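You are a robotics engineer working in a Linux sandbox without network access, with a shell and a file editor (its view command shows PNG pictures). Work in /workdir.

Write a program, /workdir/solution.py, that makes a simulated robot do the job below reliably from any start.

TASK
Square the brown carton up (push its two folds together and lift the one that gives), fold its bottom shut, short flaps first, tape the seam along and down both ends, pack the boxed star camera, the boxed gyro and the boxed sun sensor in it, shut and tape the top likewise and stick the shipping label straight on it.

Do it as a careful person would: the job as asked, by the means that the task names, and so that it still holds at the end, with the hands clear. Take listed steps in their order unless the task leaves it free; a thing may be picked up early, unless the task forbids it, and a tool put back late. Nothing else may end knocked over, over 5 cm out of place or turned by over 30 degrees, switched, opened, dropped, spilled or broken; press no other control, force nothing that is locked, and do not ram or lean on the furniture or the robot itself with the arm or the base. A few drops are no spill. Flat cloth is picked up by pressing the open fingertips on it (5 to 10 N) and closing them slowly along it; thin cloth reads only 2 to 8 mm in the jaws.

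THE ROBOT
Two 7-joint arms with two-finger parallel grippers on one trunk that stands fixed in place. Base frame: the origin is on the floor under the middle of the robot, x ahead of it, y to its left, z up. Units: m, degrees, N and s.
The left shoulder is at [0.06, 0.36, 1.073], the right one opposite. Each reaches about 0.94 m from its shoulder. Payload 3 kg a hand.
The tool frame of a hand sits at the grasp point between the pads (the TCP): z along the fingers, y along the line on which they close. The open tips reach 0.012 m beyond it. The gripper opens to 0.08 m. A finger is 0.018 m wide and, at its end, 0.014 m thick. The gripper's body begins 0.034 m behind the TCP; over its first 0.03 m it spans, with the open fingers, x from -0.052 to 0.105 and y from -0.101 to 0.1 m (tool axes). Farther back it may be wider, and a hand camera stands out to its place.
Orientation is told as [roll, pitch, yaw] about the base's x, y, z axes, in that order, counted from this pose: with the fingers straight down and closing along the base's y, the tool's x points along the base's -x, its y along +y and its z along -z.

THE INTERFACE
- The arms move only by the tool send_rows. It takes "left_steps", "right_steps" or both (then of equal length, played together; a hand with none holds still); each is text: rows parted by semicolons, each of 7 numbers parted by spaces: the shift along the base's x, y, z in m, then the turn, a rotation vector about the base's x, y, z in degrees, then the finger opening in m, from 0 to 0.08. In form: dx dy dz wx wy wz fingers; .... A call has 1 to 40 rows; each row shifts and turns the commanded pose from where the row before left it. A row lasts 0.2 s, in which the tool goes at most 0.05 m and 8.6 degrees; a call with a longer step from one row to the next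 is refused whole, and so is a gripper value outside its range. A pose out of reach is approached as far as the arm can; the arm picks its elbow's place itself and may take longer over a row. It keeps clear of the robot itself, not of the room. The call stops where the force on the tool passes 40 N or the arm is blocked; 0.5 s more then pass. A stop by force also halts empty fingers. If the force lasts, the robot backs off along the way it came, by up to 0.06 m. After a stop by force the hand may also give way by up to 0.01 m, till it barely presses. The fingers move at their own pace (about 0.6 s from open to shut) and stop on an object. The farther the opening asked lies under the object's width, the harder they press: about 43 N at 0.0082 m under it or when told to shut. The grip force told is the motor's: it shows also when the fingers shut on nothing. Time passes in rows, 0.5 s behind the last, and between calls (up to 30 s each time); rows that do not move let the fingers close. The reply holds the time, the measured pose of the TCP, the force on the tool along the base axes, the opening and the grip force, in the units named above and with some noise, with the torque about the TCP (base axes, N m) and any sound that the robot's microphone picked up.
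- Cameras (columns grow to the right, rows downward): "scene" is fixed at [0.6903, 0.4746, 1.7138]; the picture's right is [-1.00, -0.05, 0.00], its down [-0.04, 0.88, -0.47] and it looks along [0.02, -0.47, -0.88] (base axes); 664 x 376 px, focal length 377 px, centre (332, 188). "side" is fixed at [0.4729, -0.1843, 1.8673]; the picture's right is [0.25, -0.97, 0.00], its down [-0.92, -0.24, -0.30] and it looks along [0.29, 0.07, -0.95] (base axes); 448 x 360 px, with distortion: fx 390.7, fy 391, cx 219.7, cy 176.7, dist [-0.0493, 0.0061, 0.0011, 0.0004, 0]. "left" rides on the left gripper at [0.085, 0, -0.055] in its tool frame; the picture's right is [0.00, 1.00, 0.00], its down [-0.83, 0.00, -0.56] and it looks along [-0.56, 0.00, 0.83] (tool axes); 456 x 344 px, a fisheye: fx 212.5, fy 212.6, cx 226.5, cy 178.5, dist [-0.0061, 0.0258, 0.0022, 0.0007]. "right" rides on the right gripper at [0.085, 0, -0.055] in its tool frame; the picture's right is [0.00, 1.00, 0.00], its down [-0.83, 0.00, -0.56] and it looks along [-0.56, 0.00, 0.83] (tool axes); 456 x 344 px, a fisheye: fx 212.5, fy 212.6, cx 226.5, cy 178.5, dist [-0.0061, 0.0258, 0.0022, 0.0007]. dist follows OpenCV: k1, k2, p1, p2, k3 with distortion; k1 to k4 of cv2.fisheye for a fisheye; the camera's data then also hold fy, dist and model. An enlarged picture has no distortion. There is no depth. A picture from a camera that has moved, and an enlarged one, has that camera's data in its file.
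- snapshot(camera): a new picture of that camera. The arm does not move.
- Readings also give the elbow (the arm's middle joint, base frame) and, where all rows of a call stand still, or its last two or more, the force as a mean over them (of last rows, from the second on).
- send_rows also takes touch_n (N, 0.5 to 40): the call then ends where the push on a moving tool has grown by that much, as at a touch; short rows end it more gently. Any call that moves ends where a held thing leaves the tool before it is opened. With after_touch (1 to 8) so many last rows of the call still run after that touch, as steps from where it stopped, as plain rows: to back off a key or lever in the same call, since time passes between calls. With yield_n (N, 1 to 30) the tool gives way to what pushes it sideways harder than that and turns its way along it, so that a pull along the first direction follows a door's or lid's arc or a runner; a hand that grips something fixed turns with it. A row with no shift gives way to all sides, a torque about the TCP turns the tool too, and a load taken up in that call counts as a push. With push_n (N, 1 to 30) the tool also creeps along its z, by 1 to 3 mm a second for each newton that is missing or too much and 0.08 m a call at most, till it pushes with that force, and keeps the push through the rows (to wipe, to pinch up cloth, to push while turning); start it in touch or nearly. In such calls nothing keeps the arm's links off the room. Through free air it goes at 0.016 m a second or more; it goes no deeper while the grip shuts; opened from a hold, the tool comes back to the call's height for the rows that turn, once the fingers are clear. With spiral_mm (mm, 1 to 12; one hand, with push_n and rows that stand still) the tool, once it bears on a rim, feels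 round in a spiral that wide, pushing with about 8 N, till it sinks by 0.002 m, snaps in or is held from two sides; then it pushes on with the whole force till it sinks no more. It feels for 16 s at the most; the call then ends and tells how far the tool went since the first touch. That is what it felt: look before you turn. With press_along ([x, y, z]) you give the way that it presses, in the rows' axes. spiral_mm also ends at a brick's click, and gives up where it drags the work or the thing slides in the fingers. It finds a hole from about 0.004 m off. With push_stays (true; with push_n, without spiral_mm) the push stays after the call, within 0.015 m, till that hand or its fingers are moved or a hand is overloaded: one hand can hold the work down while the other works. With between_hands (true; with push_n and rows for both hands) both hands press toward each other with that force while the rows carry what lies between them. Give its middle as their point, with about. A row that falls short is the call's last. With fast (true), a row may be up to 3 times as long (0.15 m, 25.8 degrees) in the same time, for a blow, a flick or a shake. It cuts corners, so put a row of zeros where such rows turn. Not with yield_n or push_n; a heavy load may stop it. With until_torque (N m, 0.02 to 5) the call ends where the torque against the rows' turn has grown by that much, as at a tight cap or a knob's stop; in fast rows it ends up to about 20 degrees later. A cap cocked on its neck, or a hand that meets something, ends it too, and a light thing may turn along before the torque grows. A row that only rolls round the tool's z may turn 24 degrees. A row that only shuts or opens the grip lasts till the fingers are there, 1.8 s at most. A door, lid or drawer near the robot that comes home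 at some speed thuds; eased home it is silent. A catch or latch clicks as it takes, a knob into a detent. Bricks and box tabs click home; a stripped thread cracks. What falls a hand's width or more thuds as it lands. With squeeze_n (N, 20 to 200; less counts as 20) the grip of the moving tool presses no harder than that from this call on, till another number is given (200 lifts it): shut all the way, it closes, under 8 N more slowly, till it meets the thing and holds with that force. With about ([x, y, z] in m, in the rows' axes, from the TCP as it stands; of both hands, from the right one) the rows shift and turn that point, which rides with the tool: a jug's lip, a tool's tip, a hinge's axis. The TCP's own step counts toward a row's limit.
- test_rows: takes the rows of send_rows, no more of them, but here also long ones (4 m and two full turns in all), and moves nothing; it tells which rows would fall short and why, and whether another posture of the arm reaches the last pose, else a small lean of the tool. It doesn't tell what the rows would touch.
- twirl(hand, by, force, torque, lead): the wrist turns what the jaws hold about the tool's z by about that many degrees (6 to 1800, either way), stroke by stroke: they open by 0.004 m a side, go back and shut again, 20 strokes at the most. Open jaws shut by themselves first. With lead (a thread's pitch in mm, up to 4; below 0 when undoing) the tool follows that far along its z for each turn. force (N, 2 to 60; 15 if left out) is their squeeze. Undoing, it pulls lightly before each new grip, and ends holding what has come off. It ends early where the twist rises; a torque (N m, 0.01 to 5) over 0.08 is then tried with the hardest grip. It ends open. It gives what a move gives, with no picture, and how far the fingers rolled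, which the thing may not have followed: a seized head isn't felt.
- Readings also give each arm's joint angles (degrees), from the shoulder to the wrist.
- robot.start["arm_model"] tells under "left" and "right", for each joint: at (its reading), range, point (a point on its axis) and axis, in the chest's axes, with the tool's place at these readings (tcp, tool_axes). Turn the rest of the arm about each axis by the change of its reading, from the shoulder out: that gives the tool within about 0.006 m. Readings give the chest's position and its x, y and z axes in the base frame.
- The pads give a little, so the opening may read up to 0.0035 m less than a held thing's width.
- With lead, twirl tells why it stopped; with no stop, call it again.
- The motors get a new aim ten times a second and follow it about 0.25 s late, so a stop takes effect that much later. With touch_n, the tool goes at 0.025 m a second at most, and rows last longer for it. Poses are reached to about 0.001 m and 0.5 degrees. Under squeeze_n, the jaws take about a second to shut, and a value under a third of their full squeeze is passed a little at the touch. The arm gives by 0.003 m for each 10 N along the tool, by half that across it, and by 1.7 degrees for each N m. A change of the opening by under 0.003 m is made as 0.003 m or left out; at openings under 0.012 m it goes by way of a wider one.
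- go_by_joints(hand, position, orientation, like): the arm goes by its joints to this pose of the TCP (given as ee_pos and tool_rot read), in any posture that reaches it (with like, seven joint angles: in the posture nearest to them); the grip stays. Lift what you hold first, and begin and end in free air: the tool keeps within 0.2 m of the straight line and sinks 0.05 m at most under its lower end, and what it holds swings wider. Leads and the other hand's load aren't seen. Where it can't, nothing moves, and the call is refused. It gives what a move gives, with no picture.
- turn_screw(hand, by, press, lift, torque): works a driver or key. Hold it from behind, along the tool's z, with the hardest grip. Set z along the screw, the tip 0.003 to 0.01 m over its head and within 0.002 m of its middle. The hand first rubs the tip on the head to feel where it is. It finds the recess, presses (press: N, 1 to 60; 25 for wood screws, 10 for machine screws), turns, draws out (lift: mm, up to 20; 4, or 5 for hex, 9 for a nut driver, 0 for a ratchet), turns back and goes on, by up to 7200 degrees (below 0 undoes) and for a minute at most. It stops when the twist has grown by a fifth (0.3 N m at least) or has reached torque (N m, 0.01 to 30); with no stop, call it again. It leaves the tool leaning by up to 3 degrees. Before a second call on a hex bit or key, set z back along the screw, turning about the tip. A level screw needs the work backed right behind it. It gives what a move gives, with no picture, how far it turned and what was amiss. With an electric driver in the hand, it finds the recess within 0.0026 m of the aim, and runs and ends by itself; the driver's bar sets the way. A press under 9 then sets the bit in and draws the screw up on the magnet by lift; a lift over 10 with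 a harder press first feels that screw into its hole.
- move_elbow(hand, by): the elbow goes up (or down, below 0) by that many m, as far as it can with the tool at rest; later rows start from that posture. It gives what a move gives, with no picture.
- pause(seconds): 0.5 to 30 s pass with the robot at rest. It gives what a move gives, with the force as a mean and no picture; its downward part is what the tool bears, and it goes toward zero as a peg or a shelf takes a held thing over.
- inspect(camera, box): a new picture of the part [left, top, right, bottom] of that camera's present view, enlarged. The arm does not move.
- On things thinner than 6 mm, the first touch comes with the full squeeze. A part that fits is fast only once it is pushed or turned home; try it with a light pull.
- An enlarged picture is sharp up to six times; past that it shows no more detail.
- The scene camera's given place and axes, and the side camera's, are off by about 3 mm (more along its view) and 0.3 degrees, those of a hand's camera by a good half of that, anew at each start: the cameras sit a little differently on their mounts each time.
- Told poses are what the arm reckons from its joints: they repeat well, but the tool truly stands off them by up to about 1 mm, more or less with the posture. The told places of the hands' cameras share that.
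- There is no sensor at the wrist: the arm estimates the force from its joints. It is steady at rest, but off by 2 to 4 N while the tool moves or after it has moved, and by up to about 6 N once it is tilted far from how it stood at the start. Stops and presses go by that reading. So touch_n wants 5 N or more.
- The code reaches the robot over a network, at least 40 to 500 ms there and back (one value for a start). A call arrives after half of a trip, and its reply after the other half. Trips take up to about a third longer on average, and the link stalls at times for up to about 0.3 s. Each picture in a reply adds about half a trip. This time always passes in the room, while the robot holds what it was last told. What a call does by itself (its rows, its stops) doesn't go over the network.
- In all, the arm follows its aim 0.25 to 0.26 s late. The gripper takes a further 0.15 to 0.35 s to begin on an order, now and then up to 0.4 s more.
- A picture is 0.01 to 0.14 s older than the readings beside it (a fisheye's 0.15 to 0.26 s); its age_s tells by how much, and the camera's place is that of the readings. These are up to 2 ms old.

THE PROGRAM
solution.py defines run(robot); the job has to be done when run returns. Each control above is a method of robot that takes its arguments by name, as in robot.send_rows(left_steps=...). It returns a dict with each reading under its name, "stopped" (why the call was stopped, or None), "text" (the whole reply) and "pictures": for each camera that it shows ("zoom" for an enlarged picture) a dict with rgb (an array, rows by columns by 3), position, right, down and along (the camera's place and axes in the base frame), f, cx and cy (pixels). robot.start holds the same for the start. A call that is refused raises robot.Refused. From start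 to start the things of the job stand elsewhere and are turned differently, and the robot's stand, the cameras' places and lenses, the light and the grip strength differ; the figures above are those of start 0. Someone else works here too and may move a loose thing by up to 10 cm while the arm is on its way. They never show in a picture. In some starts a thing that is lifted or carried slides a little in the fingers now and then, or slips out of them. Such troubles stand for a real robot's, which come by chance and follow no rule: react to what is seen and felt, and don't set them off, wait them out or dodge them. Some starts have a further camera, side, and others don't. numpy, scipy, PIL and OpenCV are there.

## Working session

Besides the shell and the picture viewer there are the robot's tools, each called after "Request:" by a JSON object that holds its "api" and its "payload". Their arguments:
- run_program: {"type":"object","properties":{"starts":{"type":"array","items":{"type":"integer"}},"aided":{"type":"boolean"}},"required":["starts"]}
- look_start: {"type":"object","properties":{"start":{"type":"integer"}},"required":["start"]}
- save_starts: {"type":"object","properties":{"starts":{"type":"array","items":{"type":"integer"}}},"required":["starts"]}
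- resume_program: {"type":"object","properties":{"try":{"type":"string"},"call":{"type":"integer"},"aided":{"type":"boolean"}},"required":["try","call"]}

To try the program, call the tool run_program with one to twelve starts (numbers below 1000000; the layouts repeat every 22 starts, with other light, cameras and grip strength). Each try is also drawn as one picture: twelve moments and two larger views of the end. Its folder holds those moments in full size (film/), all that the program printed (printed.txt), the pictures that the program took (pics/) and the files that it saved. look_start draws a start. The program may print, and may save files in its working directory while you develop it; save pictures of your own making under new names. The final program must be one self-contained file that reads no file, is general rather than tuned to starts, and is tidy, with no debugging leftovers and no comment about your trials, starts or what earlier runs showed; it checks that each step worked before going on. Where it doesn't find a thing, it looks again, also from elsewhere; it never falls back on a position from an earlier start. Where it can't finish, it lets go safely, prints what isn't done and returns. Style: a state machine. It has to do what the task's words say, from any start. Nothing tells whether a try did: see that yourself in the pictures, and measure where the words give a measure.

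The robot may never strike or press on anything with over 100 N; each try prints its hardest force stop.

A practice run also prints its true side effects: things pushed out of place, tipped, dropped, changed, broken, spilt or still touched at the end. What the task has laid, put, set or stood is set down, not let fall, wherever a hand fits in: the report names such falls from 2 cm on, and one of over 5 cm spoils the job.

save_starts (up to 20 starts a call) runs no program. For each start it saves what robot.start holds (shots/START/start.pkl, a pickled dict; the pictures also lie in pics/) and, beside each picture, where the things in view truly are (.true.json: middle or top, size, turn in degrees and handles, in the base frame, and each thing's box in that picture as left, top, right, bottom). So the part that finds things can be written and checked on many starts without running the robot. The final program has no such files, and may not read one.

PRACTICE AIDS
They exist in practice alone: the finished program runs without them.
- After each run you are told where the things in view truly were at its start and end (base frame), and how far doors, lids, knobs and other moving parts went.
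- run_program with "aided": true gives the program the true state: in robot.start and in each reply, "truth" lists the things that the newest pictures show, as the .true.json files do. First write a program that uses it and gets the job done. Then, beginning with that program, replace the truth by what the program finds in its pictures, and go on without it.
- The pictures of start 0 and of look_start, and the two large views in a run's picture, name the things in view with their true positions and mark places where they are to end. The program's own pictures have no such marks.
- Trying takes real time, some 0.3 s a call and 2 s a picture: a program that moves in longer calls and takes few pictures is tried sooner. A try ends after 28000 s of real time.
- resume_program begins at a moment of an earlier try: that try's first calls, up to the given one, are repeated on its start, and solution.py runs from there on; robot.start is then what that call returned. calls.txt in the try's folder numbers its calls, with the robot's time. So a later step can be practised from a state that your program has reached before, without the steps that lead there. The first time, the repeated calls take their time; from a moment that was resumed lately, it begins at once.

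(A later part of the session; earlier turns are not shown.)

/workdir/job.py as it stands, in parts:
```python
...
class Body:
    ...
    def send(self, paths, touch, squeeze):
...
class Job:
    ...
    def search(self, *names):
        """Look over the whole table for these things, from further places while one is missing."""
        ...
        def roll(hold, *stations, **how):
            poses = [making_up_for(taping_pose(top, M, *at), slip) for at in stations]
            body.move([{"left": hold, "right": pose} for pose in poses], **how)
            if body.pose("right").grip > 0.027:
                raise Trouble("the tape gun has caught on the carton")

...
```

View /workdir/runs/086_start1120/film.png

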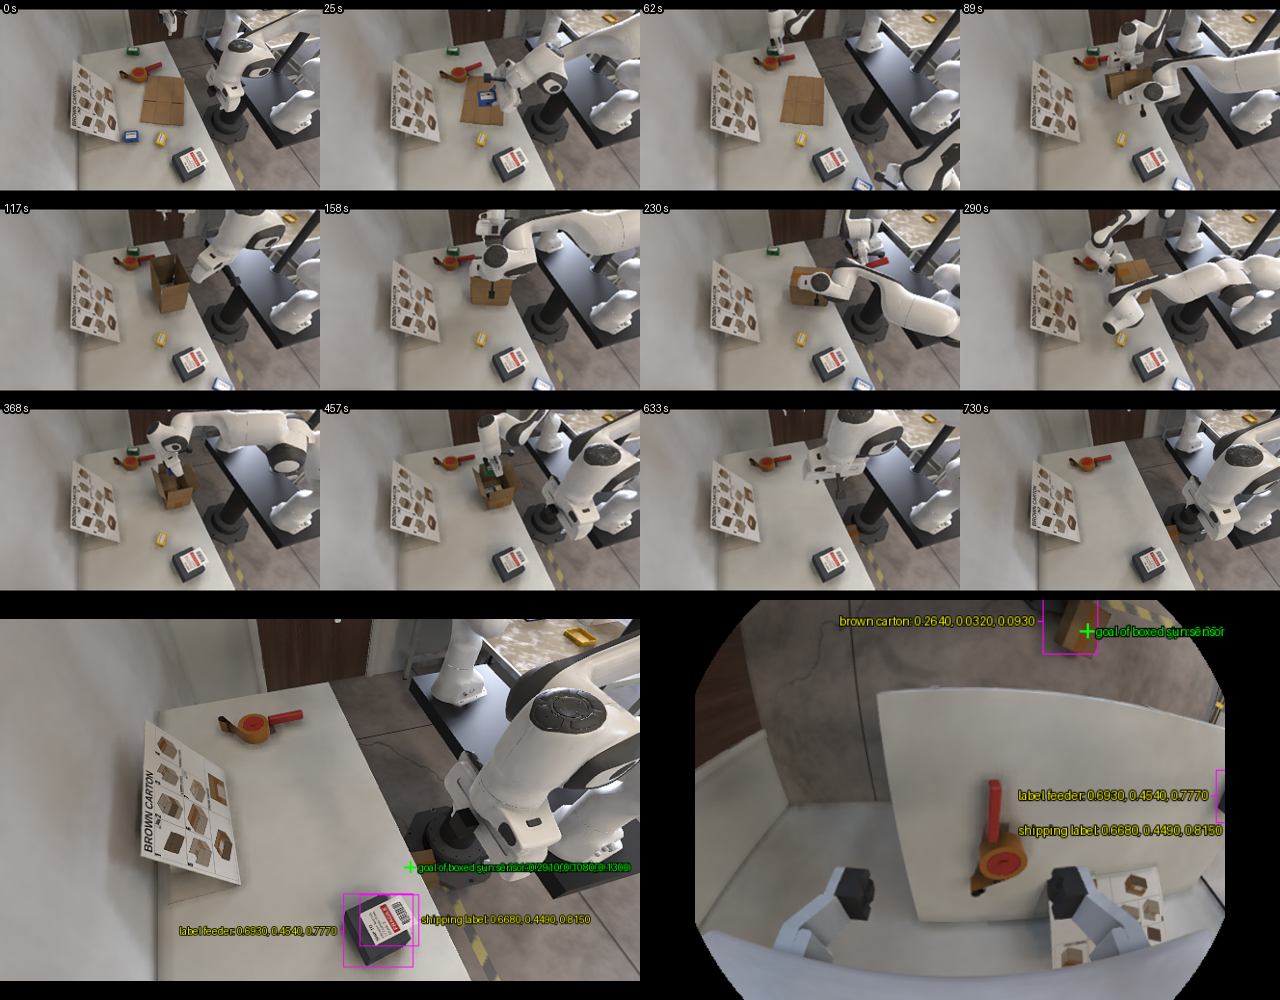

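```bash
cd /workdir && cat > t94.py <<'E'
import re,glob,sys,numpy as np
seam=np.array([-np.sin(np.radians(72)),np.cos(np.radians(72)),0])
for d in sorted(glob.glob('runs/07[78]_start*')+glob.glob('runs/08[36-9]_start*')):
    try: L=open(d+'/log.txt').read().split('\n')
    except: continue
    src=open(d+'/devjob_copy.txt').read().split('\n')
    out=''; F0=None; g0=0
    for i,l in enumerate(L):
        m=re.match(r' \[(\d+) \d+s\] tape:(\d+) send.*R .* F\[(.*?)\] g([\d.]+)/(\d+)',l)
        if m:
            s=src[int(m[2])-1]; F=np.array(m[3].split(),float); g=float(m[4])
            h=L[i+1].split('heard:')[1].replace('rip','r').replace('snap','S').replace(', ','').strip()[:4] if 'heard' in L[i+1] else ''
            r=re.search(r'roller \[(.*?)\]',L[i+1]+L[i+2]); r=np.array(r[1].split(),float)*1000
            if '(-0.147, -0.05, 12), (-0.136' in s: F0=F; out=f'{d[5:]:14s}/{m[5]} '; g0=int(m[5])
            elif 'dab_far_wall' in s or 'along + 0.002' in s: out+=('|' if 'along + ' in s else '.')+h
            elif '(-0.117, 0.015' in s or '(-0.104, 0.014' in s or 'roll(hold, (0, 0.003, 5), speed=0.05' in s:
                out=out.ljust(38)+f' [{r[1]:.0f} {r[2]:4.1f} T{-(F-F0)@seam:3.0f} N{(F-F0)[2]:3.0f} g{g*1000:.1f} {h:4s}]'
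                if 'speed=0.05' in s and (g0<=int(sys.argv[1]) or 'S' in out): print(out)
E
python3 t94.py 26; grep -n "def gun_shape" -B22 -A25 src/3_things.py
```

```text
077_start230  /24 .r|.r|.r             [-116 15.2 T  0 N  0 g22.1     ] [-96  9.1 T  0 N 11 g22.7 r   ] [4  9.1 T  2 N 13 g23.0 rr  ]
077_start230  /23 .r|.r|r              [-118 14.6 T  1 N -1 g22.1     ] [-98  9.1 T  2 N 11 g22.4 r   ] [2  8.5 T  1 N 10 g22.7 rr  ]
077_start235  /21 .r|r|..r             [-118 14.9 T  2 N -2 g22.0     ] [-98  9.0 T  3 N 12 g22.0 r   ] [2  8.5 T  2 N 10 g22.0 rr  ]
077_start235  /21 .r|.r|r              [-117 14.9 T -0 N  0 g22.0     ] [-98  8.7 T  1 N 14 g22.0 r   ] [3  8.6 T  0 N  9 g22.0 rr  ]
077_start239  /24 .r|.r|.r             [-116 15.3 T -1 N  0 g22.0     ] [-97  9.6 T  2 N 10 g22.0 r   ] [4  9.1 T  0 N 12 g22.4 rr  ]
077_start239  /24 .r|r|.r              [-117 14.8 T  0 N -1 g22.0     ] [-98  8.7 T  0 N 11 g22.0 r   ] [3  8.1 T  3 N 12 g22.0 rr  ]
077_start240  /22 .r|.r|.r             [-115 15.2 T  0 N -1 g22.1     ] [-95  9.0 T  3 N 10 g22.3 r   ] [4  7.8 T  3 N  9 g22.8 rr  ]
077_start240  /22 .r|..r|...           [-118 16.6 T  4 N  5 g22.1 r   ] [-96  7.9 T  3 N 10 g23.7 r   ] [5  8.5 T  1 N 12 g24.2 rr  ]
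078_start444  /23 ..r|r|r              [-118 15.3 T  2 N -2 g22.1     ] [-98  9.5 T  3 N 11 g22.1 r   ] [1  8.7 T  3 N 13 g22.1 rr  ]
078_start444  /22 .r|r|r               [-118 15.4 T -1 N  1 g22.1     ] [-98  9.7 T  2 N 12 g22.1 r   ] [3  9.6 T  3 N 13 g22.1 rr  ]
078_start446  /23 .r|r|.r              [-117 15.8 T  0 N  1 g22.0     ] [-96  9.6 T  2 N 13 g22.6 r   ] [3  8.9 T  1 N 12 g23.0 rr  ]
078_start446  /23 .rSr|Sr|.r           [-117 15.6 T  0 N  1 g22.0     ] [-96  9.9 T  3 N 11 g22.6 r   ] [3  9.4 T  3 N 12 g22.8 rr  ]
078_start449  /23 .r|r|r               [-117 16.0 T  1 N -1 g22.1     ] [-98  9.9 T  1 N 12 g22.1 r   ] [2  9.6 T  2 N 11 g22.1 rr  ]
078_start449  /23 .r|r|.r              [-117 15.7 T -0 N -1 g22.1     ] [-97 10.4 T  1 N 12 g22.1 r   ] [2  9.8 T  1 N 11 g22.1 rr  ]
078_start453  /41 ....|.|.             [-118 14.5 T  0 N -1 g21.8     ] [-100  3.2 T  1 N  0 g21.8     ] [-2  5.1 T -0 N 11 g22.3 rSr ]
083_start662  /23 .r|.r|r              [-118 14.7 T -1 N  0 g22.0     ] [-97  8.6 T  2 N 11 g22.2 r   ] [2  7.6 T  1 N 11 g22.6 rr  ]
083_start662  /23 .r|.r|.r             [-117 15.6 T -0 N -1 g22.0     ] [-96  9.6 T -0 N 11 g22.6 r   ] [3  8.9 T  4 N 11 g22.9 rr  ]
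083_start674  /21 .r|..r|...           [-118 15.4 T  0 N -1 g22.0     ] [-97  7.3 T  0 N 11 g23.6 rr  ] [2  6.7 T  0 N 12 g24.3 rr  ]
083_start674  /21 ..r|.r|...           [-121 14.5 T  4 N  1 g22.0 r   ] [-105  2.0 T  4 N  1 g24.3 r   ] [-12  1.1 T  9 N -1 g37.2 r   ]
083_start674  /21 ....|r|.r            [-119 15.9 T  3 N  1 g22.0     ] [-96  8.0 T  1 N 11 g23.6 rr  ] [4  7.8 T  2 N 10 g24.3 rr  ]
083_start674  /22 .r|..r|..r           [-116 15.0 T  1 N  0 g22.0     ] [-96  8.8 T  1 N 11 g23.2 r   ] [3  8.2 T  1 N 12 g23.6 rr  ]
083_start674  /21 ...rSr|.Sr|..        [-118 15.3 T -1 N  0 g22.0     ] [-98  8.0 T  2 N 10 g23.6 r   ] [3  8.1 T  3 N 12 g23.9 rr  ]
083_start883  /21 .r|.r|r              [-116 14.9 T  2 N  1 g22.0     ] [-97  5.9 T  3 N  7 g22.0 r   ] [3  5.3 T  3 N  8 g22.0 rr  ]
083_start883  /21 .r|.r|r              [-117 14.9 T -0 N  0 g22.0     ] [-99  5.5 T  0 N  7 g22.0 r   ] [2  5.6 T  0 N  4 g22.0 rr  ]
083_start884  /20 ..r|r|.r             [-117 15.9 T  1 N  0 g22.0     ] [-97  9.1 T  1 N 10 g22.0 r   ] [4  9.1 T  0 N 10 g22.2 rr  ]
083_start884  /20 .r|.r|..r            [-116 14.7 T  0 N -1 g22.0     ] [-96  9.1 T  0 N  9 g22.2 r   ] [2  8.6 T  1 N 10 g22.4 rr  ]
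083_start892  /23 .r|.r|.r             [-117 15.7 T  1 N  0 g22.0     ] [-98  8.0 T  1 N 10 g22.0 r   ] [2  7.6 T  2 N  8 g22.0 rr  ]
083_start892  /23 .r|r|.r              [-116 15.6 T -0 N -1 g22.0     ] [-98  8.9 T  2 N  9 g22.0 r   ] [2  8.6 T  2 N 10 g22.0 rr  ]
086_start1120 /23 ....|r|r             [-119 15.1 T  3 N  5 g22.0 r   ] [-95  7.7 T  2 N 10 g23.8 r   ] [5  7.7 T  1 N 10 g24.2 rr  ]
086_start1120 /22 .r|.Sr|....          [-121 14.2 T  4 N  1 g22.4 r   ] [-104  2.1 T  6 N  1 g24.7 r   ] [-12  2.1 T 10 N  0 g37.7     ]
086_start1121 /26 .r|r|.r              [-118 15.2 T  0 N  0 g22.0     ] [-98  6.7 T  0 N  6 g21.8 r   ] [2  6.1 T  1 N  9 g21.8 rr  ]
086_start1121 /26 .r|r|r               [-117 15.2 T -1 N  1 g22.0     ] [-98  7.2 T  0 N  9 g21.8 r   ] [1  7.2 T  2 N  9 g21.8 rr  ]
086_start885  /21 ..r|.r|...           [-117 14.4 T -0 N  2 g22.0     ] [-97  7.5 T  0 N 13 g23.4 r   ] [4  7.8 T  2 N 11 g23.8 rr  ]
086_start885  /21 ..r|r|.r             [-116 15.2 T  1 N  0 g22.0     ] [-96  9.2 T -0 N 10 g22.3 r   ] [3  7.9 T  1 N 11 g22.9 rr  ]
50-
51-def gun_frame(x):
52-    """Origin and axes of the gun, which has its nose toward x and its side plate at z = 0. x: middle, turn, stance."""
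53-    stance, height = GUN_STANCES[int(x[3])]
54-    middle, M = placed(x, TABLE + height)
55-    return middle - M @ stance @ UP * 0.028, M @ stance
56-
57-
58-def gun_blocks(x):
59-    return [block(*gun_frame(x), *span) for span in (
60-        ((-0.153, -0.028, 0.013), (-0.026, -0.006, 0.045)), ((-0.002, -0.046, 0), (0.074, 0.063, 0.056)),
61-        ((-0.018, -0.03, 0), (0.09, 0.047, 0.056)), ((-0.04, -0.063, 0), (0.154, -0.005, 0.056)))]
62-
63-
64-def gun_blade(x):
65-    return [block(*gun_frame(x), (0.11, -0.063, 0), (0.154, -0.025, 0.056))]
66-
67-
68-def prism(frame, outline, *heights):
69-    return frame[0] + np.vstack([outline + UP * z for z in heights]) @ frame[1].T
70-
71-
72:def gun_shape(x):
73-    frame = gun_frame(x)
74-    return [("red", corners(gun_blocks(x)[0])), (None, prism(frame, GUN_HUB + CIRCLE * 0.054, 0.005, 0.053)),
75-            ("red", prism(frame, GUN_HUB + CIRCLE * 0.037, 0.056))]
76-
77-
78-def fallen_gun_shape(x):
79-    frame, (handle, (_, roll), hub) = gun_frame(x), gun_shape(x)
80-    plate = np.array([(-0.038, 0.026, 0), (0.065, 0.024, 0), (0.148, -0.048, 0), (0.14, -0.054, 0),
81-                      (-0.038, -0.028, 0)])
82-    tape = np.array([(0.083, 0.035, 0), (0.131, -0.055, 0)])
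83-    return Solid([handle, hub, ("card", roll), ("red", prism(frame, GUN_HUB + CIRCLE * 0.037, 0.004)),
84-                  (None, prism(frame, plate, -0.002)), ("card", prism(frame, tape, 0.005, 0.053)),
85-                  ("card", prism(frame, vec(0.141, -0.049, 0) + CIRCLE[::3] * 0.012, 0.005, 0.053))])
86-
87-
88-def label_corners(origin, M):
89-    """The flat label, with its barcode end toward -x of these axes."""
90-    half = vec(1.5 * LABEL_THIRD, LABEL_HALF_WIDTH, 0)
91-    return corners(block(origin, M, -half, half))
92-
93-
94-def feeder_blocks(x):
95-    return [block(*placed(x), (-0.03, -0.06, 0), (0.085, 0.06, 0.074)),
96-            block(*placed(x), (-0.057, -0.038, 0.07), (0, 0.038, 0.075))]
97-
```

```bash
cd /workdir && sed -i 's/elif .dab_far_wall. in s or .along + 0.002. in s: out+=.*/elif "dab_far_wall" in s or "along + 0.002" in s or "(along, up, 12)" in s: out+=("|" if "along + " in s else ".")+h+(f"{g*1000-gs:.1f}" if g*1000-gs>0.55 else "")/; s/F0=F; out=/F0=F; gs=g*1000; out=/; s/out.ljust(38)/out.ljust(58)/' t94.py && python3 t94.py 24 | cut -c1-140 | awk '{ if ($0 ~ /[0-9]\.[0-9].*\[-1[12]/) print }'; sed -n 200,231p src/6_job.py
```

```text
077_start230  /24 .r|0.6.r|0.6.r                           [-116 15.2 T  0 N  0 g22.1     ] [-96  9.1 T  0 N 11 g22.7 r   ] [4  9.1 T  2 N 1
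077_start240  /22 .r|0.7..r0.9|1.1.0.9.1.4.1.8             [-118 16.6 T  4 N  5 g22.1 r   ] [-96  7.9 T  3 N 10 g23.7 r   ] [5  8.5 T  1 N 1
078_start446  /23 .rSr|Sr|0.6.r                            [-117 15.6 T  0 N  1 g22.0     ] [-96  9.9 T  3 N 11 g22.6 r   ] [3  9.4 T  3 N 1
083_start662  /23 .r|0.6.r|0.6.r                           [-117 15.6 T -0 N -1 g22.0     ] [-96  9.6 T -0 N 11 g22.6 r   ] [3  8.9 T  4 N 1
083_start674  /21 .r|..r0.8|0.8.0.8.1.2.1.6                [-118 15.4 T  0 N -1 g22.0     ] [-97  7.3 T  0 N 11 g23.6 rr  ] [2  6.7 T  0 N 1
083_start674  /21 ..r1.2|1.2.r1.2|1.2.1.2.1.6.1.9          [-121 14.5 T  4 N  1 g22.0 r   ] [-105  2.0 T  4 N  1 g24.3 r   ] [-12  1.1 T  9 
083_start674  /21 ..0.8.1.2.1.6|r1.9|1.9.r1.6              [-119 15.9 T  3 N  1 g22.0     ] [-96  8.0 T  1 N 11 g23.6 rr  ] [4  7.8 T  2 N 1
083_start674  /22 .r|..r0.8|0.8.0.8.r1.2                   [-116 15.0 T  1 N  0 g22.0     ] [-96  8.8 T  1 N 11 g23.2 r   ] [3  8.2 T  1 N 1
083_start674  /21 ...rSr1.2|1.2.Sr0.8|1.2.0.8.1.6          [-118 15.3 T -1 N  0 g22.0     ] [-98  8.0 T  2 N 10 g23.6 r   ] [3  8.1 T  3 N 1
083_start884  /20 ..r0.7|r0.9|0.9.r0.7                     [-117 15.9 T  1 N  0 g22.0     ] [-97  9.1 T  1 N 10 g22.0 r   ] [4  9.1 T  0 N 1
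083_start884  /20 .r|.r|0.7..r0.9                          [-116 14.7 T  0 N -1 g22.0     ] [-96  9.1 T  0 N  9 g22.2 r   ] [2  8.6 T  1 N 1
086_start1120 /23 ..1.0.1.4.1.8|r2.0|r2.1                  [-119 15.1 T  3 N  5 g22.0 r   ] [-95  7.7 T  2 N 10 g23.8 r   ] [5  7.7 T  1 N 1
086_start1120 /22 .r0.8|1.1.Sr1.0|1.1.0.9.1.4.1.8.2.3      [-121 14.2 T  4 N  1 g22.4 r   ] [-104  2.1 T  6 N  1 g24.7 r   ] [-12  2.1 T 10 
086_start885  /21 ..r|0.7.r0.7|0.9.0.7.1.0.1.4             [-117 14.4 T -0 N  2 g22.0     ] [-97  7.5 T  0 N 13 g23.4 r   ] [4  7.8 T  2 N 1
086_start885  /21 ..r0.7|r0.9|0.9.r0.7                     [-116 15.2 T  1 N  0 g22.0     ] [-96  9.2 T -0 N 10 g22.3 r   ] [3  7.9 T  1 N 1
    def reach_for_gun(self):
        for _ in range(3):
            above = shifted(gun_grip(self.places["tape gun"], 0.05), vec(0.02, 0, 0.16))
            self.travel({"right": self.body.arms["right"].drawn_in(above, 0.006)})
            if self.still_there("tape gun", self.body.look("right")):
                return
        raise Trouble("the tape gun keeps moving")

    def take_gun(self):
        if not self.still_there("tape gun", self.body.look("right")):
            raise Trouble("the tape gun has been moved")
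        x = self.places["tape gun"]
        pose = gun_grip(x, 0.05)
        self.gun_home = self.gun_places()[0]
        picture = self.take("tape gun", "right", [shifted(pose, UP * 0.045), pose], pose, 0.022)
        self.handle = Outline(picture, pose, "red", gun_blocks(x)[0])

    def move_gun(self, spot):
        if not self.grasp:
            self.reach_for_gun()
            self.take_gun()
            self.lift()
        self.put_on_table(spot, gun_grip(spot, 0.05))

    def gun_slip(self):
        """How the gun has sunk and turned between the pads; None if far. A short slide along it does not show."""
        slip = self.handle.slip(*self.body.look("right"))
        if slip is None or abs(slip[0]) > 0.015:
            return None
        slip[0] = 0
        return np.zeros(3) if is_small(slip, 0.004, 2.5) else slip
```

```bash
cd /workdir && n=$(grep -n "STATE pack" runs/086_start1114/log.txt | head -1 | cut -d: -f1); sed -n "$n,\$p" runs/086_start1114/log.txt | sed -E 's/ q\[[^]]*\]//g' | grep -E "STATE|find|TEXT|^[a-z]|take:|set_down" | cut -c1-210 | head -75
```

```text
STATE pack call 214 t=431 wall=692
    find gyro: [0.5797 0.3035 0.2344 0.     0.74   0.     0.    ] fits [(0.95, 0.9)] truth: 
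 [218 439s] take:1574 send | L [0.5543 0.3022 0.8193] F[0 3 2] g0.0741/0
 [219 442s] take:1575 send | L [0.5544 0.3039 0.7741] F[1 3 3] g0.0741/0
 [220 444s] take:1577 send | L [0.5543 0.3039 0.7743] F[1 3 2] g0.0519/32
 [221 444s] take:1578 snap left
 TEXT stopped in row 5 (left hand): the held thing left the tool; the commanded pose is now the measured one
pack: stopped in row 5 (left hand): the held thing left the tool; the commanded pose is now the measured one
STATE recover call 223 t=447 wall=711
    find top: [  0.6195   0.      -2.       0.7188   7.625    2.     -26.5625 -34.0625] fits [(0.97, 0.93)] truth: 
    find tape gun: [ 0.8021 -0.3892  1.875   0.    ] fits [(0.93, 0.8), (0.41, 0.29), (0.46, 0.47)] truth: 
    find_fallen gyro: [ 0.5618  0.2401 52.7344  2.      0.74    0.      0.    ] fits [(0.92, 0.82, [0.562, 0.24, 52.734, 2.0, 0.74, 0.0, 0.0]), (0.72, 0.67, [0.554, 0.231, 53.438, 1.0, 0.74, 0.0, 0.0]), (0.63, 
    find sun sensor: [ 0.5791 -0.4825  3.0469  0.      0.74    0.      0.    ] fits [(0.94, 0.84)] truth: 
    find star camera: [ 0.7644 -0.5389 71.0156  0.      0.74    0.      0.    ] fits [(0.94, 0.86)] truth: 
STATE set_right call 238 t=467 wall=744
    find_fallen gyro: [ 0.559   0.2403 45.4688  2.      0.74    0.      0.    ] fits [(0.9, 0.85, [0.559, 0.24, 45.469, 2.0, 0.74, 0.0, 0.0]), (0.7, 0.91, [0.569, 0.227, 130.312, 0.0, 0.74, 0.0, 0.0]), (0.73, 0
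    find gyro: [ 0.5615  0.2396 55.7812  2.      0.74    0.      0.    ] fits [(0.94, 0.89)] truth: 
 [247 485s] take:1574 send | L [0.5513 0.2476 0.8555] F[ 0 1 -1] g0.0735/0
 [248 487s] take:1575 send | L [0.5513 0.2492 0.809 ] F[0 0 1] g0.0735/0
 [249 489s] take:1577 send | L [0.5513 0.2491 0.8091] F[0 0 1] g0.0546/31
 [250 489s] take:1578 snap left
 [253 499s] set_down:1599 send | L [0.5579 0.2603 0.8148] F[ 0 2 -2] g0.0546/32
 [254 502s] set_down:1600 send | L [0.5572 0.2602 0.7737] F[-1 1 -4] g0.0528/32
 TEXT stopped in row 1 (left hand): the force on the tool changed by as much as was asked; the commanded pose now lies on the row's line, as far along as the tool got
 [255 504s] set_down:1603 send | L [0.5573 0.2602 0.7746] F[-1 1 -1] g0.0738/0
STATE set_right call 256 t=505 wall=793
    find_fallen gyro: [  0.578    0.2347 135.       0.       0.74     0.       0.    ] fits [(0.87, 0.9, [0.577, 0.234, 138.75, 1.0, 0.74, 0.0, 0.0]), (0.91, 0.86, [0.578, 0.235, 135.0, 0.0, 0.74, 0.0, 0.0]), (
    find top: [  0.6199   0.      -2.375    1.5      7.625    1.625  -26.1875 -34.0625] fits [(0.97, 0.93)] truth: 
STATE set_right call 266 t=522 wall=814
STATE pack call 266 t=522 wall=814
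    find gyro: [  0.5766   0.2397 137.8125   0.       0.74     0.       0.    ] fits [(0.9, 0.84)] truth: 
 [270 533s] take:1574 send | L [0.5949 0.2235 0.8198] F[0 2 0] g0.0738/0
 [271 536s] take:1575 send | L [0.5949 0.2234 0.7741] F[0 2 0] g0.0738/0
 [272 538s] take:1577 send | L [0.5949 0.2234 0.7742] F[0 2 0] g0.0519/32
 [273 538s] take:1578 snap left
 TEXT stopped in row 7 (left hand): the held thing left the tool; the commanded pose is now the measured one
pack: stopped in row 7 (left hand): the held thing left the tool; the commanded pose is now the measured one
STATE recover call 278 t=550 wall=849
    find top: [  0.6179  -0.0204  -0.3125   2.7812   7.625    1.625  -26.5625 -33.875 ] fits [(0.97, 0.92)] truth: 
    find tape gun: [ 0.8018 -0.389   1.125   0.    ] fits [(0.93, 0.8), (0.45, 0.29)] truth: 
    find_fallen gyro: [ 0.6126  0.1714 15.      0.      0.74    0.      0.    ] fits [(0.98, 0.93, [0.612, 0.171, 13.594, 0.0, 0.735, 1.125, -9.25]), (0.96, 0.9, [0.613, 0.173, 13.594, 1.0, 0.736, 0.625, 4.125]
    find sun sensor: [ 0.5785 -0.4825  0.      0.      0.74    0.      0.    ] fits [(0.93, 0.83)] truth: 
    find star camera: [ 0.7644 -0.5382 69.375   0.      0.74    0.      0.    ] fits [(0.94, 0.85)] truth: 
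STATE set_right call 293 t=570 wall=878
    find_fallen gyro: [ 0.6034  0.1658 10.3125  2.      0.74    0.      0.    ] fits [(0.95, 0.93, [0.612, 0.171, 14.766, 1.0, 0.728, -7.5, -10.5]), (0.95, 0.91, [0.612, 0.171, 15.0, 0.0, 0.736, -6.75, 1.688]),
    find gyro: [ 0.6081  0.1765 13.5938  2.      0.74    0.      0.    ] fits [(0.84, 0.67)] truth: 
 [302 589s] take:1574 send | L [0.6056 0.1899 0.8541] F[-1 3 0] g0.0741/0
 [303 591s] take:1575 send | L [0.6061 0.1897 0.8094] F[0 2 1] g0.0741/0
 [304 594s] take:1577 send | L [0.6061 0.1897 0.8094] F[0 2 1] g0.0/25
 [305 594s] take:1578 snap left
set_right: the fingers missed the gyro
STATE recover call 305 t=594 wall=908
    find top: [  0.618   -0.0205  -0.3125   1.3125   8.       0.6875 -26.375  -34.25  ] fits [(0.97, 0.93)] truth: 
    find tape gun: [ 0.8015 -0.3892  0.8438  0.    ] fits [(0.93, 0.8), (0.45, 0.44), (0.45, 0.44)] truth: 
    find_fallen gyro: [ 0.6123  0.172  15.      0.      0.74    0.      0.    ] fits [(0.97, 0.9, [0.614, 0.172, 15.0, 0.0, 0.74, -4.5, -8.688]), (0.96, 0.9, [0.612, 0.173, 15.0, 1.0, 0.739, -2.0, 3.75]), (0.94
    find sun sensor: [ 0.5791 -0.4823  2.8125  0.      0.74    0.      0.    ] fits [(0.94, 0.84)] truth: 
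    find star camera: [ 0.7647 -0.5381 69.375   0.      0.74    0.      0.    ] fits [(0.94, 0.85)] truth: 
STATE set_right call 316 t=610 wall=929
    find_fallen gyro: [0.6034 0.166  9.6094 2.     0.74   0.     0.    ] fits [(0.95, 0.94, [0.612, 0.171, 14.297, 1.0, 0.729, -6.375, -10.312]), (0.95, 0.91, [0.612, 0.171, 14.062, 0.0, 0.736, -6.188, 2.0]), (
    find gyro: [ 0.6084  0.1766 14.2969  2.      0.74    0.      0.    ] fits [(0.83, 0.67)] truth: 
 [325 629s] take:1574 send | L [0.6064 0.1895 0.8538] F[0 2 1] g0.0738/0
 [326 632s] take:1575 send | L [0.6061 0.19 0.8089] F[-1 2 3] g0.0738/0
 [327 634s] take:1577 send | L [0.606 0.19 0.8089] F[-1 2 3] g0.0/26
 [328 634s] take:1578 snap left
set_right: the fingers missed the gyro
STATE recover call 328 t=634 wall=957
    find top: [  0.618   -0.0205  -0.3125   1.7188   8.       0.6875 -26.     -34.25  ] fits [(0.97, 0.93)] truth: 
    find tape gun: [ 0.802  -0.3896  0.9375  0.    ] fits [(0.94, 0.8), (0.44, 0.29), (0.45, 0.48)] truth: 
    find_fallen gyro: [ 0.6133  0.172  14.0625  0.      0.74    0.      0.    ] fits [(0.98, 0.92, [0.614, 0.17, 13.594, 1.0, 0.729, 1.0, 6.375]), (0.98, 0.92, [0.614, 0.171, 14.062, 0.0, 0.739, -0.25, -9.0]), 
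    find sun sensor: [ 0.5787 -0.4825  1.875   0.      0.74    0.      0.    ] fits [(0.93, 0.83)] truth: 
    find star camera: [ 0.7645 -0.539  69.375   0.      0.74    0.      0.    ] fits [(0.94, 0.85)] truth: 
STATE set_right call 342 t=657 wall=986
    find_fallen gyro: [ 0.6034  0.1658 10.3125  2.      0.74    0.      0.    ] fits [(0.95, 0.93, [0.612, 0.171, 14.297, 1.0, 0.729, -5.625, -9.562]), (0.95, 0.9, [0.612, 0.171, 15.938, 0.0, 0.736, -6.0, 1.0])
    find gyro: [ 0.6084  0.1763 14.0625  2.      0.74    0.      0.    ] fits [(0.84, 0.67)] truth: 
 [351 676s] take:1574 send | L [0.6053 0.1894 0.8549] F[-1 2 1] g0.0741/0
```

```bash
cd /workdir; wc -l src/*.py; grep -n "def " src/6_job.py | head -120
```

```text
   296 src/1_base.py
   260 src/2_vision.py
   318 src/3_things.py
   223 src/4_body.py
   317 src/5_paths.py
  1019 src/6_job.py
  2433 total
16:def moved(a, b, period=360):
20:def is_small(slip, shift, turn):
24:def points_ahead(x):
34:    def __init__(self, robot):
42:    def run(self):
46:    def step(self):
61:    def blocks(self, *names):
64:    def carton_blocks(self):
67:    def obstacles(self, *but):
70:    def travel(self, goals, like=None):
73:    def look_from(self, goals, carton=None):
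80:    def in_front(self, name):
86:    def decoys(self, name):
90:    def locate(self, name, pictures, near=None):
100:    def search(self, *names):
118:    def still_there(self, name, pictures):
130:    def fit_carton(self, pictures, form, x, wide=False):
138:    def see_carton(self, *options):
152:    def rim(self, above=0.0):
157:    def take(self, name, hand, way, pose, width):
178:    def lift(self):
182:    def set_down(self, pose, opening, above=0.03):
192:    def put_on_table(self, x, pose):
200:    def reach_for_gun(self):
208:    def take_gun(self):
217:    def move_gun(self, spot):
224:    def gun_slip(self):
232:    def way_cost(self, hand, way, obstacles):
241:    def way_strain(self, hand, way, obstacles):
252:    def best_way(self, options, obstacles):
262:    def best_grip(self, name, grips, obstacles):
266:    def take_box(self, name, grips):
281:    def parked(self, hand):
288:    def move_box_aside(self, name, needed):
295:    def put_box_down(self, grip, stance, needed):
306:        def easy(hold):
319:    def survey(self):
324:    def choose_spots(self):
333:        def room_at(y):
342:    def work_room(self):
348:    def needed_room(self):
351:    def gun_places(self):
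356:    def gun_room(x):
359:    def gun_spot(self):
367:        def cost(x):
379:    def better_moved_now(self, name):
386:    def make_room(self):
403:    def square_up(self):
406:        def from_now(stages):
427:    def check_squared(self):
438:    def tip_over(self):
453:    def check_tipped(self):
463:    def fold_short_flaps(self):
478:    def drag(self, hand, short, to):
494:    def taping_place(self):
497:    def turn_for_taping(self):
501:    def fold_long_flaps(self):
518:    def is_lined_up(self):
522:    def line_up(self):
535:    def gun_is_astray(self):
540:    def raise_gun(self, pose):
553:    def tape(self):
561:        def beside_seam(up, out=0.0):
564:        def roll(hold, *stations, **how):
570:        def dab_far_wall(up, first=-0.118):
622:    def put_gun_back(self):
628:    def check_tape(self):
640:    def spread_flaps(self):
657:    def turn_for_packing(self):
661:    def packed_place(self, name):
666:    def pack(self):
681:    def after_packing(self, name):
688:    def see_packed(self, name, pictures):
692:    def is_in_carton(self, name):
698:    def push_gyro_to_wall(self):
702:        def at(back, up=0.0):
717:    def take_label(self):
732:    def label_slip(self):
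739:    def lay_label(self):
743:        def at(*stage, **how):
767:    def check_laid(self):
774:    def press_label(self):
784:    def check_label(self):
795:    def tick_off(self, step):
798:    def free_hands(self):
811:    def see_carton_again(self):
816:    def recover(self):
832:    def set_right(self):
853:    def examine(self, name):
865:    def tumble(self, name):
875:    def gun_is_handy(self, x):
879:    def gun_fits(self, x, room):
885:    def way_to_touch(self, name, x, ways, berth=0.0):
892:    def approach(self, hand, pose):
896:    def draw(self, name, hands, tops, is_good):
926:    def draw_box(self, name):
930:        def is_good(there, margin):
938:    def draw_gun(self, x):
939:        def is_good(there, margin):
950:    def topple_plan(self, x):
958:    def topple_gun(self, x, hand, start, end):
964:    def flip_plan(self, x):
986:    def flip_gun(self, grip, spot, way):
1002:    def finish(self):
1018:def run(robot):
```

```bash
cd /workdir; sed -n 440,720p src/6_job.py
```

```text
        beside = tipping_step(tip, 0, 0.018)
        self.travel(both_shifted(beside, up=0.1, outward=0.02))
        body.move([beside], speed=0.15)
        body.move([tipping_step(tip, 0, -0.007)], speed=0.03, dwell=1)
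        if body.force("left")[1] - body.force("right")[1] < 10:
            raise Trouble("the hands do not feel the carton's walls")
        arc = [tipping_step(tip, share, -0.007, tip.height) for share in np.linspace(0, 1, 7)]
        body.persist(arc + [tipping_step(tip, 1, -0.007, lift=0.008)], speed=0.1, spin=30)
        body.move([tipping_step(tip, 1, -0.007)], speed=0.02)
        body.move([tipping_step(tip, 1, 0.02)], speed=0.05)
        body.move([both_shifted(body.aim, up=0.1, outward=0.04)])
        return "check_tipped"

    def check_tipped(self):
        before = self.form
        after = {"lying": ("bottom", (WORK_X, self.work_y, 0, 0, 0, 0, 0, 0)),
                 "bottom": ("on end", (WORK_X + 0.01, self.upend_y, 0)),
                 "on end": ("top", (WORK_X + 0.01, self.upend_y, 90, 0, 0, 0, 0, 0))}
        self.see_carton(after[before], (before, self.carton))
        if self.form in (before, "on end"):
            return "tip_over"
        return "fold_short_flaps" if self.form == "bottom" else "spread_flaps"

    def fold_short_flaps(self):
        body, step = self.body, partial(short_flap_step, *self.rim())
        self.travel(both_shifted(step(0, 0.045, 30, 0.04), up=0.07))
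        overbent = (105, 0.045, 25), (120, 0.045, 17), (135, 0.044, 10), (150, 0.042, 3), (166, 0.04, 0)
        down = [step(angle, 0.045, 30) for angle in range(60, 91, 15)] + [step(*stage) for stage in overbent]
        body.move([step(0, 0.045, 30, 0.02)] + [step(angle, 0.045, 30) for angle in range(0, 60, 15)], speed=0.08)
        body.move(down, speed=0.06, dwell=20)
        body.move(down[::-1], speed=0.08)
        body.move([both_shifted(body.aim, up=0.1, outward=0.1)])
        self.carton[4:6] = 90
        self.see_carton()
        if min(self.carton[4:6]) < 60:
            raise Trouble("a short flap has sprung back")
        return "turn_for_taping"

    def drag(self, hand, short, to):
        """Pinch a flap and draw the carton to another place and turn."""
        body, x = self.body, self.carton
        angle, grip = (x[4], 0.04) if short else (np.clip(x[7], -15, 5), OPEN)
        way = [flap_pinch(placed(at, RIM[self.form])[0], at[2], short, angle, 0.0) for at in np.linspace(x[:3], to, 9)]
        self.travel({OTHER[hand]: self.parked(OTHER[hand])})
        self.travel({hand: shifted(way[0], way[0].R[:, 2] * -0.06, grip)})
        body.move(solo(hand, gripping(way[0], grip)), speed=0.1)
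        body.set_grip(hand, 0.0)
        body.move(solo(hand, *way), speed=0.1)
        body.set_grip(hand, grip)
        body.move(solo(hand, shifted(way[-1], way[-1].R[:, 2] * -0.06, grip)))
        self.see_carton((self.form, (*to, *x[3:])))
        if np.linalg.norm(self.carton[:2] - to[:2]) > 0.015 or abs(self.carton[2] - to[2]) > 4:
            raise Trouble("the carton has not followed the hand")

    def taping_place(self):
        return vec(TAPE_X, self.tape_y, TAPE_TURN)

    def turn_for_taping(self):
        self.drag("right", False, self.taping_place())
        return "fold_long_flaps"

    def fold_long_flaps(self):
        body, step = self.body, partial(long_flap_step, *self.rim())
        first = min(*self.carton[6:8], 0)
        tilt = 30 - 0.7 * first
        self.travel(both_shifted(step(first, 0.06, tilt, 0.03), up=0.07))
        body.move([step(first, 0.06, tilt, 0.015)], speed=0.12)
        inward = [step(first * 0.55, 0.06, 30 - 0.42 * first)]
        inward += [step(angle, 0.05, 30 + max(0, angle - 15) / 6) for angle in (0, 15, 30, 45)]
        down = [step(angle, 0.05, 40) for angle in (60, 75, 90, 97)]
        body.move(inward + down, speed=0.05, dwell=25)
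        body.move(down[::-1] + [step(45, 0.05, 40), step(30, 0.05, 40)], speed=0.08)
        self.carton[6:8] = 52
        self.see_carton()
        if min(self.carton[6:8]) < 38:
            raise Trouble("a long flap has sprung back")
        return "tape"

    def is_lined_up(self):
        overreach = self.body.arms["right"].overreach(taping_pose(*self.rim(SHUT), -0.147, -0.05, 12))
        return overreach < -0.012 and is_small(self.carton[:3] - self.taping_place(), 0.03, 8)

    def line_up(self):
        """Take a carton that has shifted between both hands, and slide it back to the place for taping."""
        body, x, to = self.body, self.carton, self.taping_place()
        step = partial(clasping, RIM[self.form] - 0.025)
        self.travel(both_shifted(step(x, 0.02), up=0.1))
        if body.move([step(x, 0.02)], touch=10):
            raise Trouble("the fingers have met the carton's top")
        body.move([step(x, -0.006)], speed=0.03, dwell=1)
        body.move([step(at, -0.006) for at in np.linspace(x[:3], to, 6)] + [step(to, 0.02)], speed=0.04, spin=15)
        body.move([both_shifted(body.aim, up=0.1)])
        self.see_carton((self.form, (*to, *x[3:])))
        return "tape"

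    def gun_is_astray(self):
        """Whether the arm would come too near the other one in raising the gun from where it lies."""
        x = self.places["tape gun"]
        return np.linalg.norm(x[:2] - self.gun_rest[:2]) > 0.12 or not points_ahead(x)

    def raise_gun(self, pose):
        """Pick the gun up and hold it ready for taping; tell how it has slipped on the way."""
        self.take_gun()
        arm = self.body.arms["right"]
        tipping_poses = [arm.drawn_in(at, arm.overreach(self.grasp.pose)) for at in tipping_up(self.grasp.place)]
        self.body.move(solo("right", *tipping_poses), speed=0.1, spin=25)
        self.travel({"right": pose})
        self.body.keep_posture("right", TAPE_POSTURE)
        slip = self.gun_slip()
        if slip is None or not is_small(slip, 0.004, 7):
            raise Trouble("the tape gun has slid in the fingers")
        return slip

    def tape(self):
        if not self.is_lined_up():
            return "line_up"
        if self.gun_is_astray():
            self.move_gun(self.gun_rest)
        body, (top, M) = self.body, self.rim(SHUT)
        across, seam = M[:, 0], M[:, 1]

        def beside_seam(up, out=0.0):
            return touching(top + across * (0.055 + out) + seam * 0.032 + UP * up, UP, leaning(across, -40), OPEN)

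        def roll(hold, *stations, **how):
            poses = [making_up_for(taping_pose(top, M, *at), slip) for at in stations]
            body.move([{"left": hold, "right": pose} for pose in poses], **how)
            if body.pose("right").grip > 0.027:
                raise Trouble("the tape gun has caught on the carton")

        def dab_far_wall(up, first=-0.118):
            """Press briskly, as weak jaws yield to a slow push, and deeper each time until tape is heard to unroll."""
            for along in np.arange(first, -0.104, 0.004):
                roll(hold, (-0.131, up, 12), (along, up, 12), speed=0.1, dwell=1)
                if "rip" in body.heard:
                    break
            return along

        self.reach_for_gun()
        body.keep_posture("right", GUN_POSTURE)
        hold, shut = shutting(top, M, 90, 0.007), [shutting(top, M, angle) for angle in (38, 50, 58, 66, 74, 82, 90)]
        self.travel({"left": shifted(shutting(top, M, 45), UP * 0.08)})
        body.move(solo("left", shut[0]))
        body.move(solo("left", *shut, hold), speed=0.017, dwell=2)
        try:
            slip = self.raise_gun(taping_pose(top - across * 0.16, M, -0.15, -0.01, 12))
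        except Trouble:
            body.move(solo("left", *shut[::-1]), speed=0.03)
            raise
        roll(hold, (-0.147, -0.05, 12), (-0.136, -0.05, 12), speed=0.15)
        along = dab_far_wall(-0.05)
        for up in (-0.033, -0.016):
            roll(hold, (along + 0.002, up, 12), speed=0.05)
            if "rip" not in body.heard:
                along = dab_far_wall(up, along)
        roll(hold, (-0.127, -0.008, 12), (-0.127, 0.008, 12), (-0.117, 0.015, 12), speed=0.03)
        roll(hold, (-0.104, 0.014, 12), (-0.1, 0.003, 12), speed=0.02)
        roll(hold, (0, 0.003, 5), speed=0.05)
        body.move(solo("left", shifted(hold, UP * 0.045), shifted(hold, UP * 0.055 + across * 0.12),
                       beside_seam(0.05, 0.05), beside_seam(0.01)))
        hold = beside_seam(-0.009)
        roll(hold, (0, 0.003, 5), speed=0.02)
        roll(hold, (0.05, 0.002, -25), (0.085, 0.001, -55), (0.104, 0, -70), speed=0.08, spin=35)
        roll(hold, (0.114, 0.011, -74), (0.128, 0.008, -78), (0.135, -0.003, -82), (0.134, -0.014, -85), speed=0.03)
        roll(hold, (0.105, -0.014, -85), touch=6)
        held = slipped(body.pose("right"), slip)
        wall = np.clip((held.p + held.R @ GUN_ROLLER - top) @ seam, 0.115, 0.124)
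        roll(hold, (wall - 0.006, -0.014, -85), speed=0.02, dwell=1)
        roll(hold, (wall - 0.006, -0.055, -85), speed=0.03)
        roll(hold, (wall - 0.004, -0.055, -45), speed=0.1, spin=25)
        for angle in range(-35, -22, 4):
            roll(hold, (wall - 0.001, -0.055, angle), speed=0.05, dwell=1)
            if "snap" in body.heard:
                break
        roll(hold, (0.16, -0.048, -35), speed=0.06)
        body.move([{"left": beside_seam(0.03), "right": taping_pose(top - across * 0.14, M, 0.16, -0.03, -35)},
                   {"left": beside_seam(0.09, 0.15), "right": taping_pose(top - across * 0.17, M, 0.04, -0.03, -45)}],
                  speed=0.2)
        self.carton[4:8] = 90
        self.tapings[self.form] += 1
        return "put_gun_back"

    def put_gun_back(self):
        spot = self.gun_home if self.form == "top" else self.gun_rest
        if self.grasp or moved(self.places["tape gun"], spot):
            self.move_gun(spot)
        return "check_tape"

    def check_tape(self):
        top = self.rim(SHUT)[0]
        pictures = self.look_from({hand: looking(top + eye, top - UP * 0.03) for hand, eye in TAPE_EYES.items()})
        pictures += self.see_carton()
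        far_end, seam, near_end = taped_shares(pictures, *self.rim(SHUT))
        if seam < 0.65 or min(far_end, near_end) < 0.8 and self.tapings[self.form] < 3:
            return "tape"
        if min(far_end, near_end) < 0.8:
            print(f"The tape on the {self.form} may not reach down both ends.")
        self.tick_off(self.form)
        return "tip_over" if self.form == "bottom" else "take_label"

    def spread_flaps(self):
        """Bend the long flaps outward, to make room for the hand."""
        body, step = self.body, partial(long_flap_step, *self.rim(), inside=True)
        first = max(*self.carton[6:8], 0)
        self.travel(both_shifted(step(first, 0.055, 20, 0.016), up=0.045))
        body.move([step(first, 0.055, 20, 0.016)], speed=0.08)
        body.move([step(angle, 0.055, 20) for angle in (-20, -40, -55, -65)], speed=0.04, dwell=20)
        body.move([step(-45, 0.055, 20), step(-30, 0.06, 20)], speed=0.06)
        body.move([both_shifted(body.aim, up=0.06)])
        self.carton[6:8] = -35
        self.see_carton()
        if max(self.carton[6:8]) > -22:
            raise Trouble("a long flap has sprung back")
        return "turn_for_packing"

    # ------------------------------------------------------------ states: packing

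    def turn_for_packing(self):
        self.drag("left", True, PACKING_PLACE)
        return "pack"

    def packed_place(self, name):
        way, (rim, M) = PACKING[name], self.rim()
        middle = rim + M[:, 0] * way.across
        return box_place(*middle[:2], self.carton[2] + 90 * way.long_grip, FLAT, FLOOR + way.floor)

    def pack(self):
        body, name = self.body, self.to_do[0]
        grip = self.take_box(name, packing_grips(name))
        if grip is None:
            self.move_box_aside(name, self.needed_room())
            return "pack"
        way = PACKING[name]
        pose = box_grip(name, self.packed_place(name), -self.rim()[1][:, 0], way.lean, way.overhang, 0.0)
        self.travel({grip.hand: raised(pose, 0.975)})
        body.move(solo(grip.hand, shifted(pose, UP * 0.1)), speed=0.15)
        self.set_down(pose, OPEN if way.long_grip else 0.07)
        body.move(solo(grip.hand, raised(body.aim[grip.hand], 0.975)), speed=0.12)
        self.see_packed(name, body.look(grip.hand))
        return self.after_packing(name)

    def after_packing(self, name):
        self.tick_off(name)
        if name == "gyro":
            return "push_gyro_to_wall"
        self.see_carton()
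        return "pack" if self.to_do[0] in BOXES else "fold_short_flaps"

    def see_packed(self, name, pictures):
        if find(name, pictures, near=[self.packed_place(name)]) is None:
            raise Trouble(f"the {name} is not seen in the carton")

    def is_in_carton(self, name):
        rim, M = self.rim()
        picture, _ = self.look_from({"left": looking(rim + vec(-0.05, 0.02, 0.28), rim), "right": self.parked("right")})
        return any(np.all(np.abs((np.r_[spot, 0] - rim) @ M)[:2] < (HALF_WIDTH, HALF_LENGTH))
                   for spot in picture.spots(BOXES[name].colour, 0.05, 6e-4))

    def push_gyro_to_wall(self):
        body, hand, (rim, M) = self.body, "right", self.rim()
        foot = vec(*rim[:2], FLOOR + 0.036)

        def at(back, up=0.0):
            return Pose(foot - M[:, 0] * back + UP * up, leaning(-M[:, 0], min(17 + 400 * back, 35)), 0.02)

        self.travel({"left": self.parked("left")})
        self.travel({hand: at(0.047, 0.18)})
        body.move(solo(hand, at(0.047, 0.05)), speed=0.15)
        if not body.move(solo(hand, at(0.047)), touch=10):
            body.move(solo(hand, at(0.008)), speed=0.03)
        body.move(solo(hand, at(0.03, 0.01), at(0.03, 0.18)), speed=0.12)
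        self.see_packed("gyro", body.look(hand))
        self.see_carton()
        return "pack"

    # ------------------------------------------------------------ states: the label

    def take_label(self):
        body, feeder = self.body, self.places["label feeder"]
        label = placed(feeder, FEEDER_TOP)[0]
        self.travel({"right": self.parked("right")})
```

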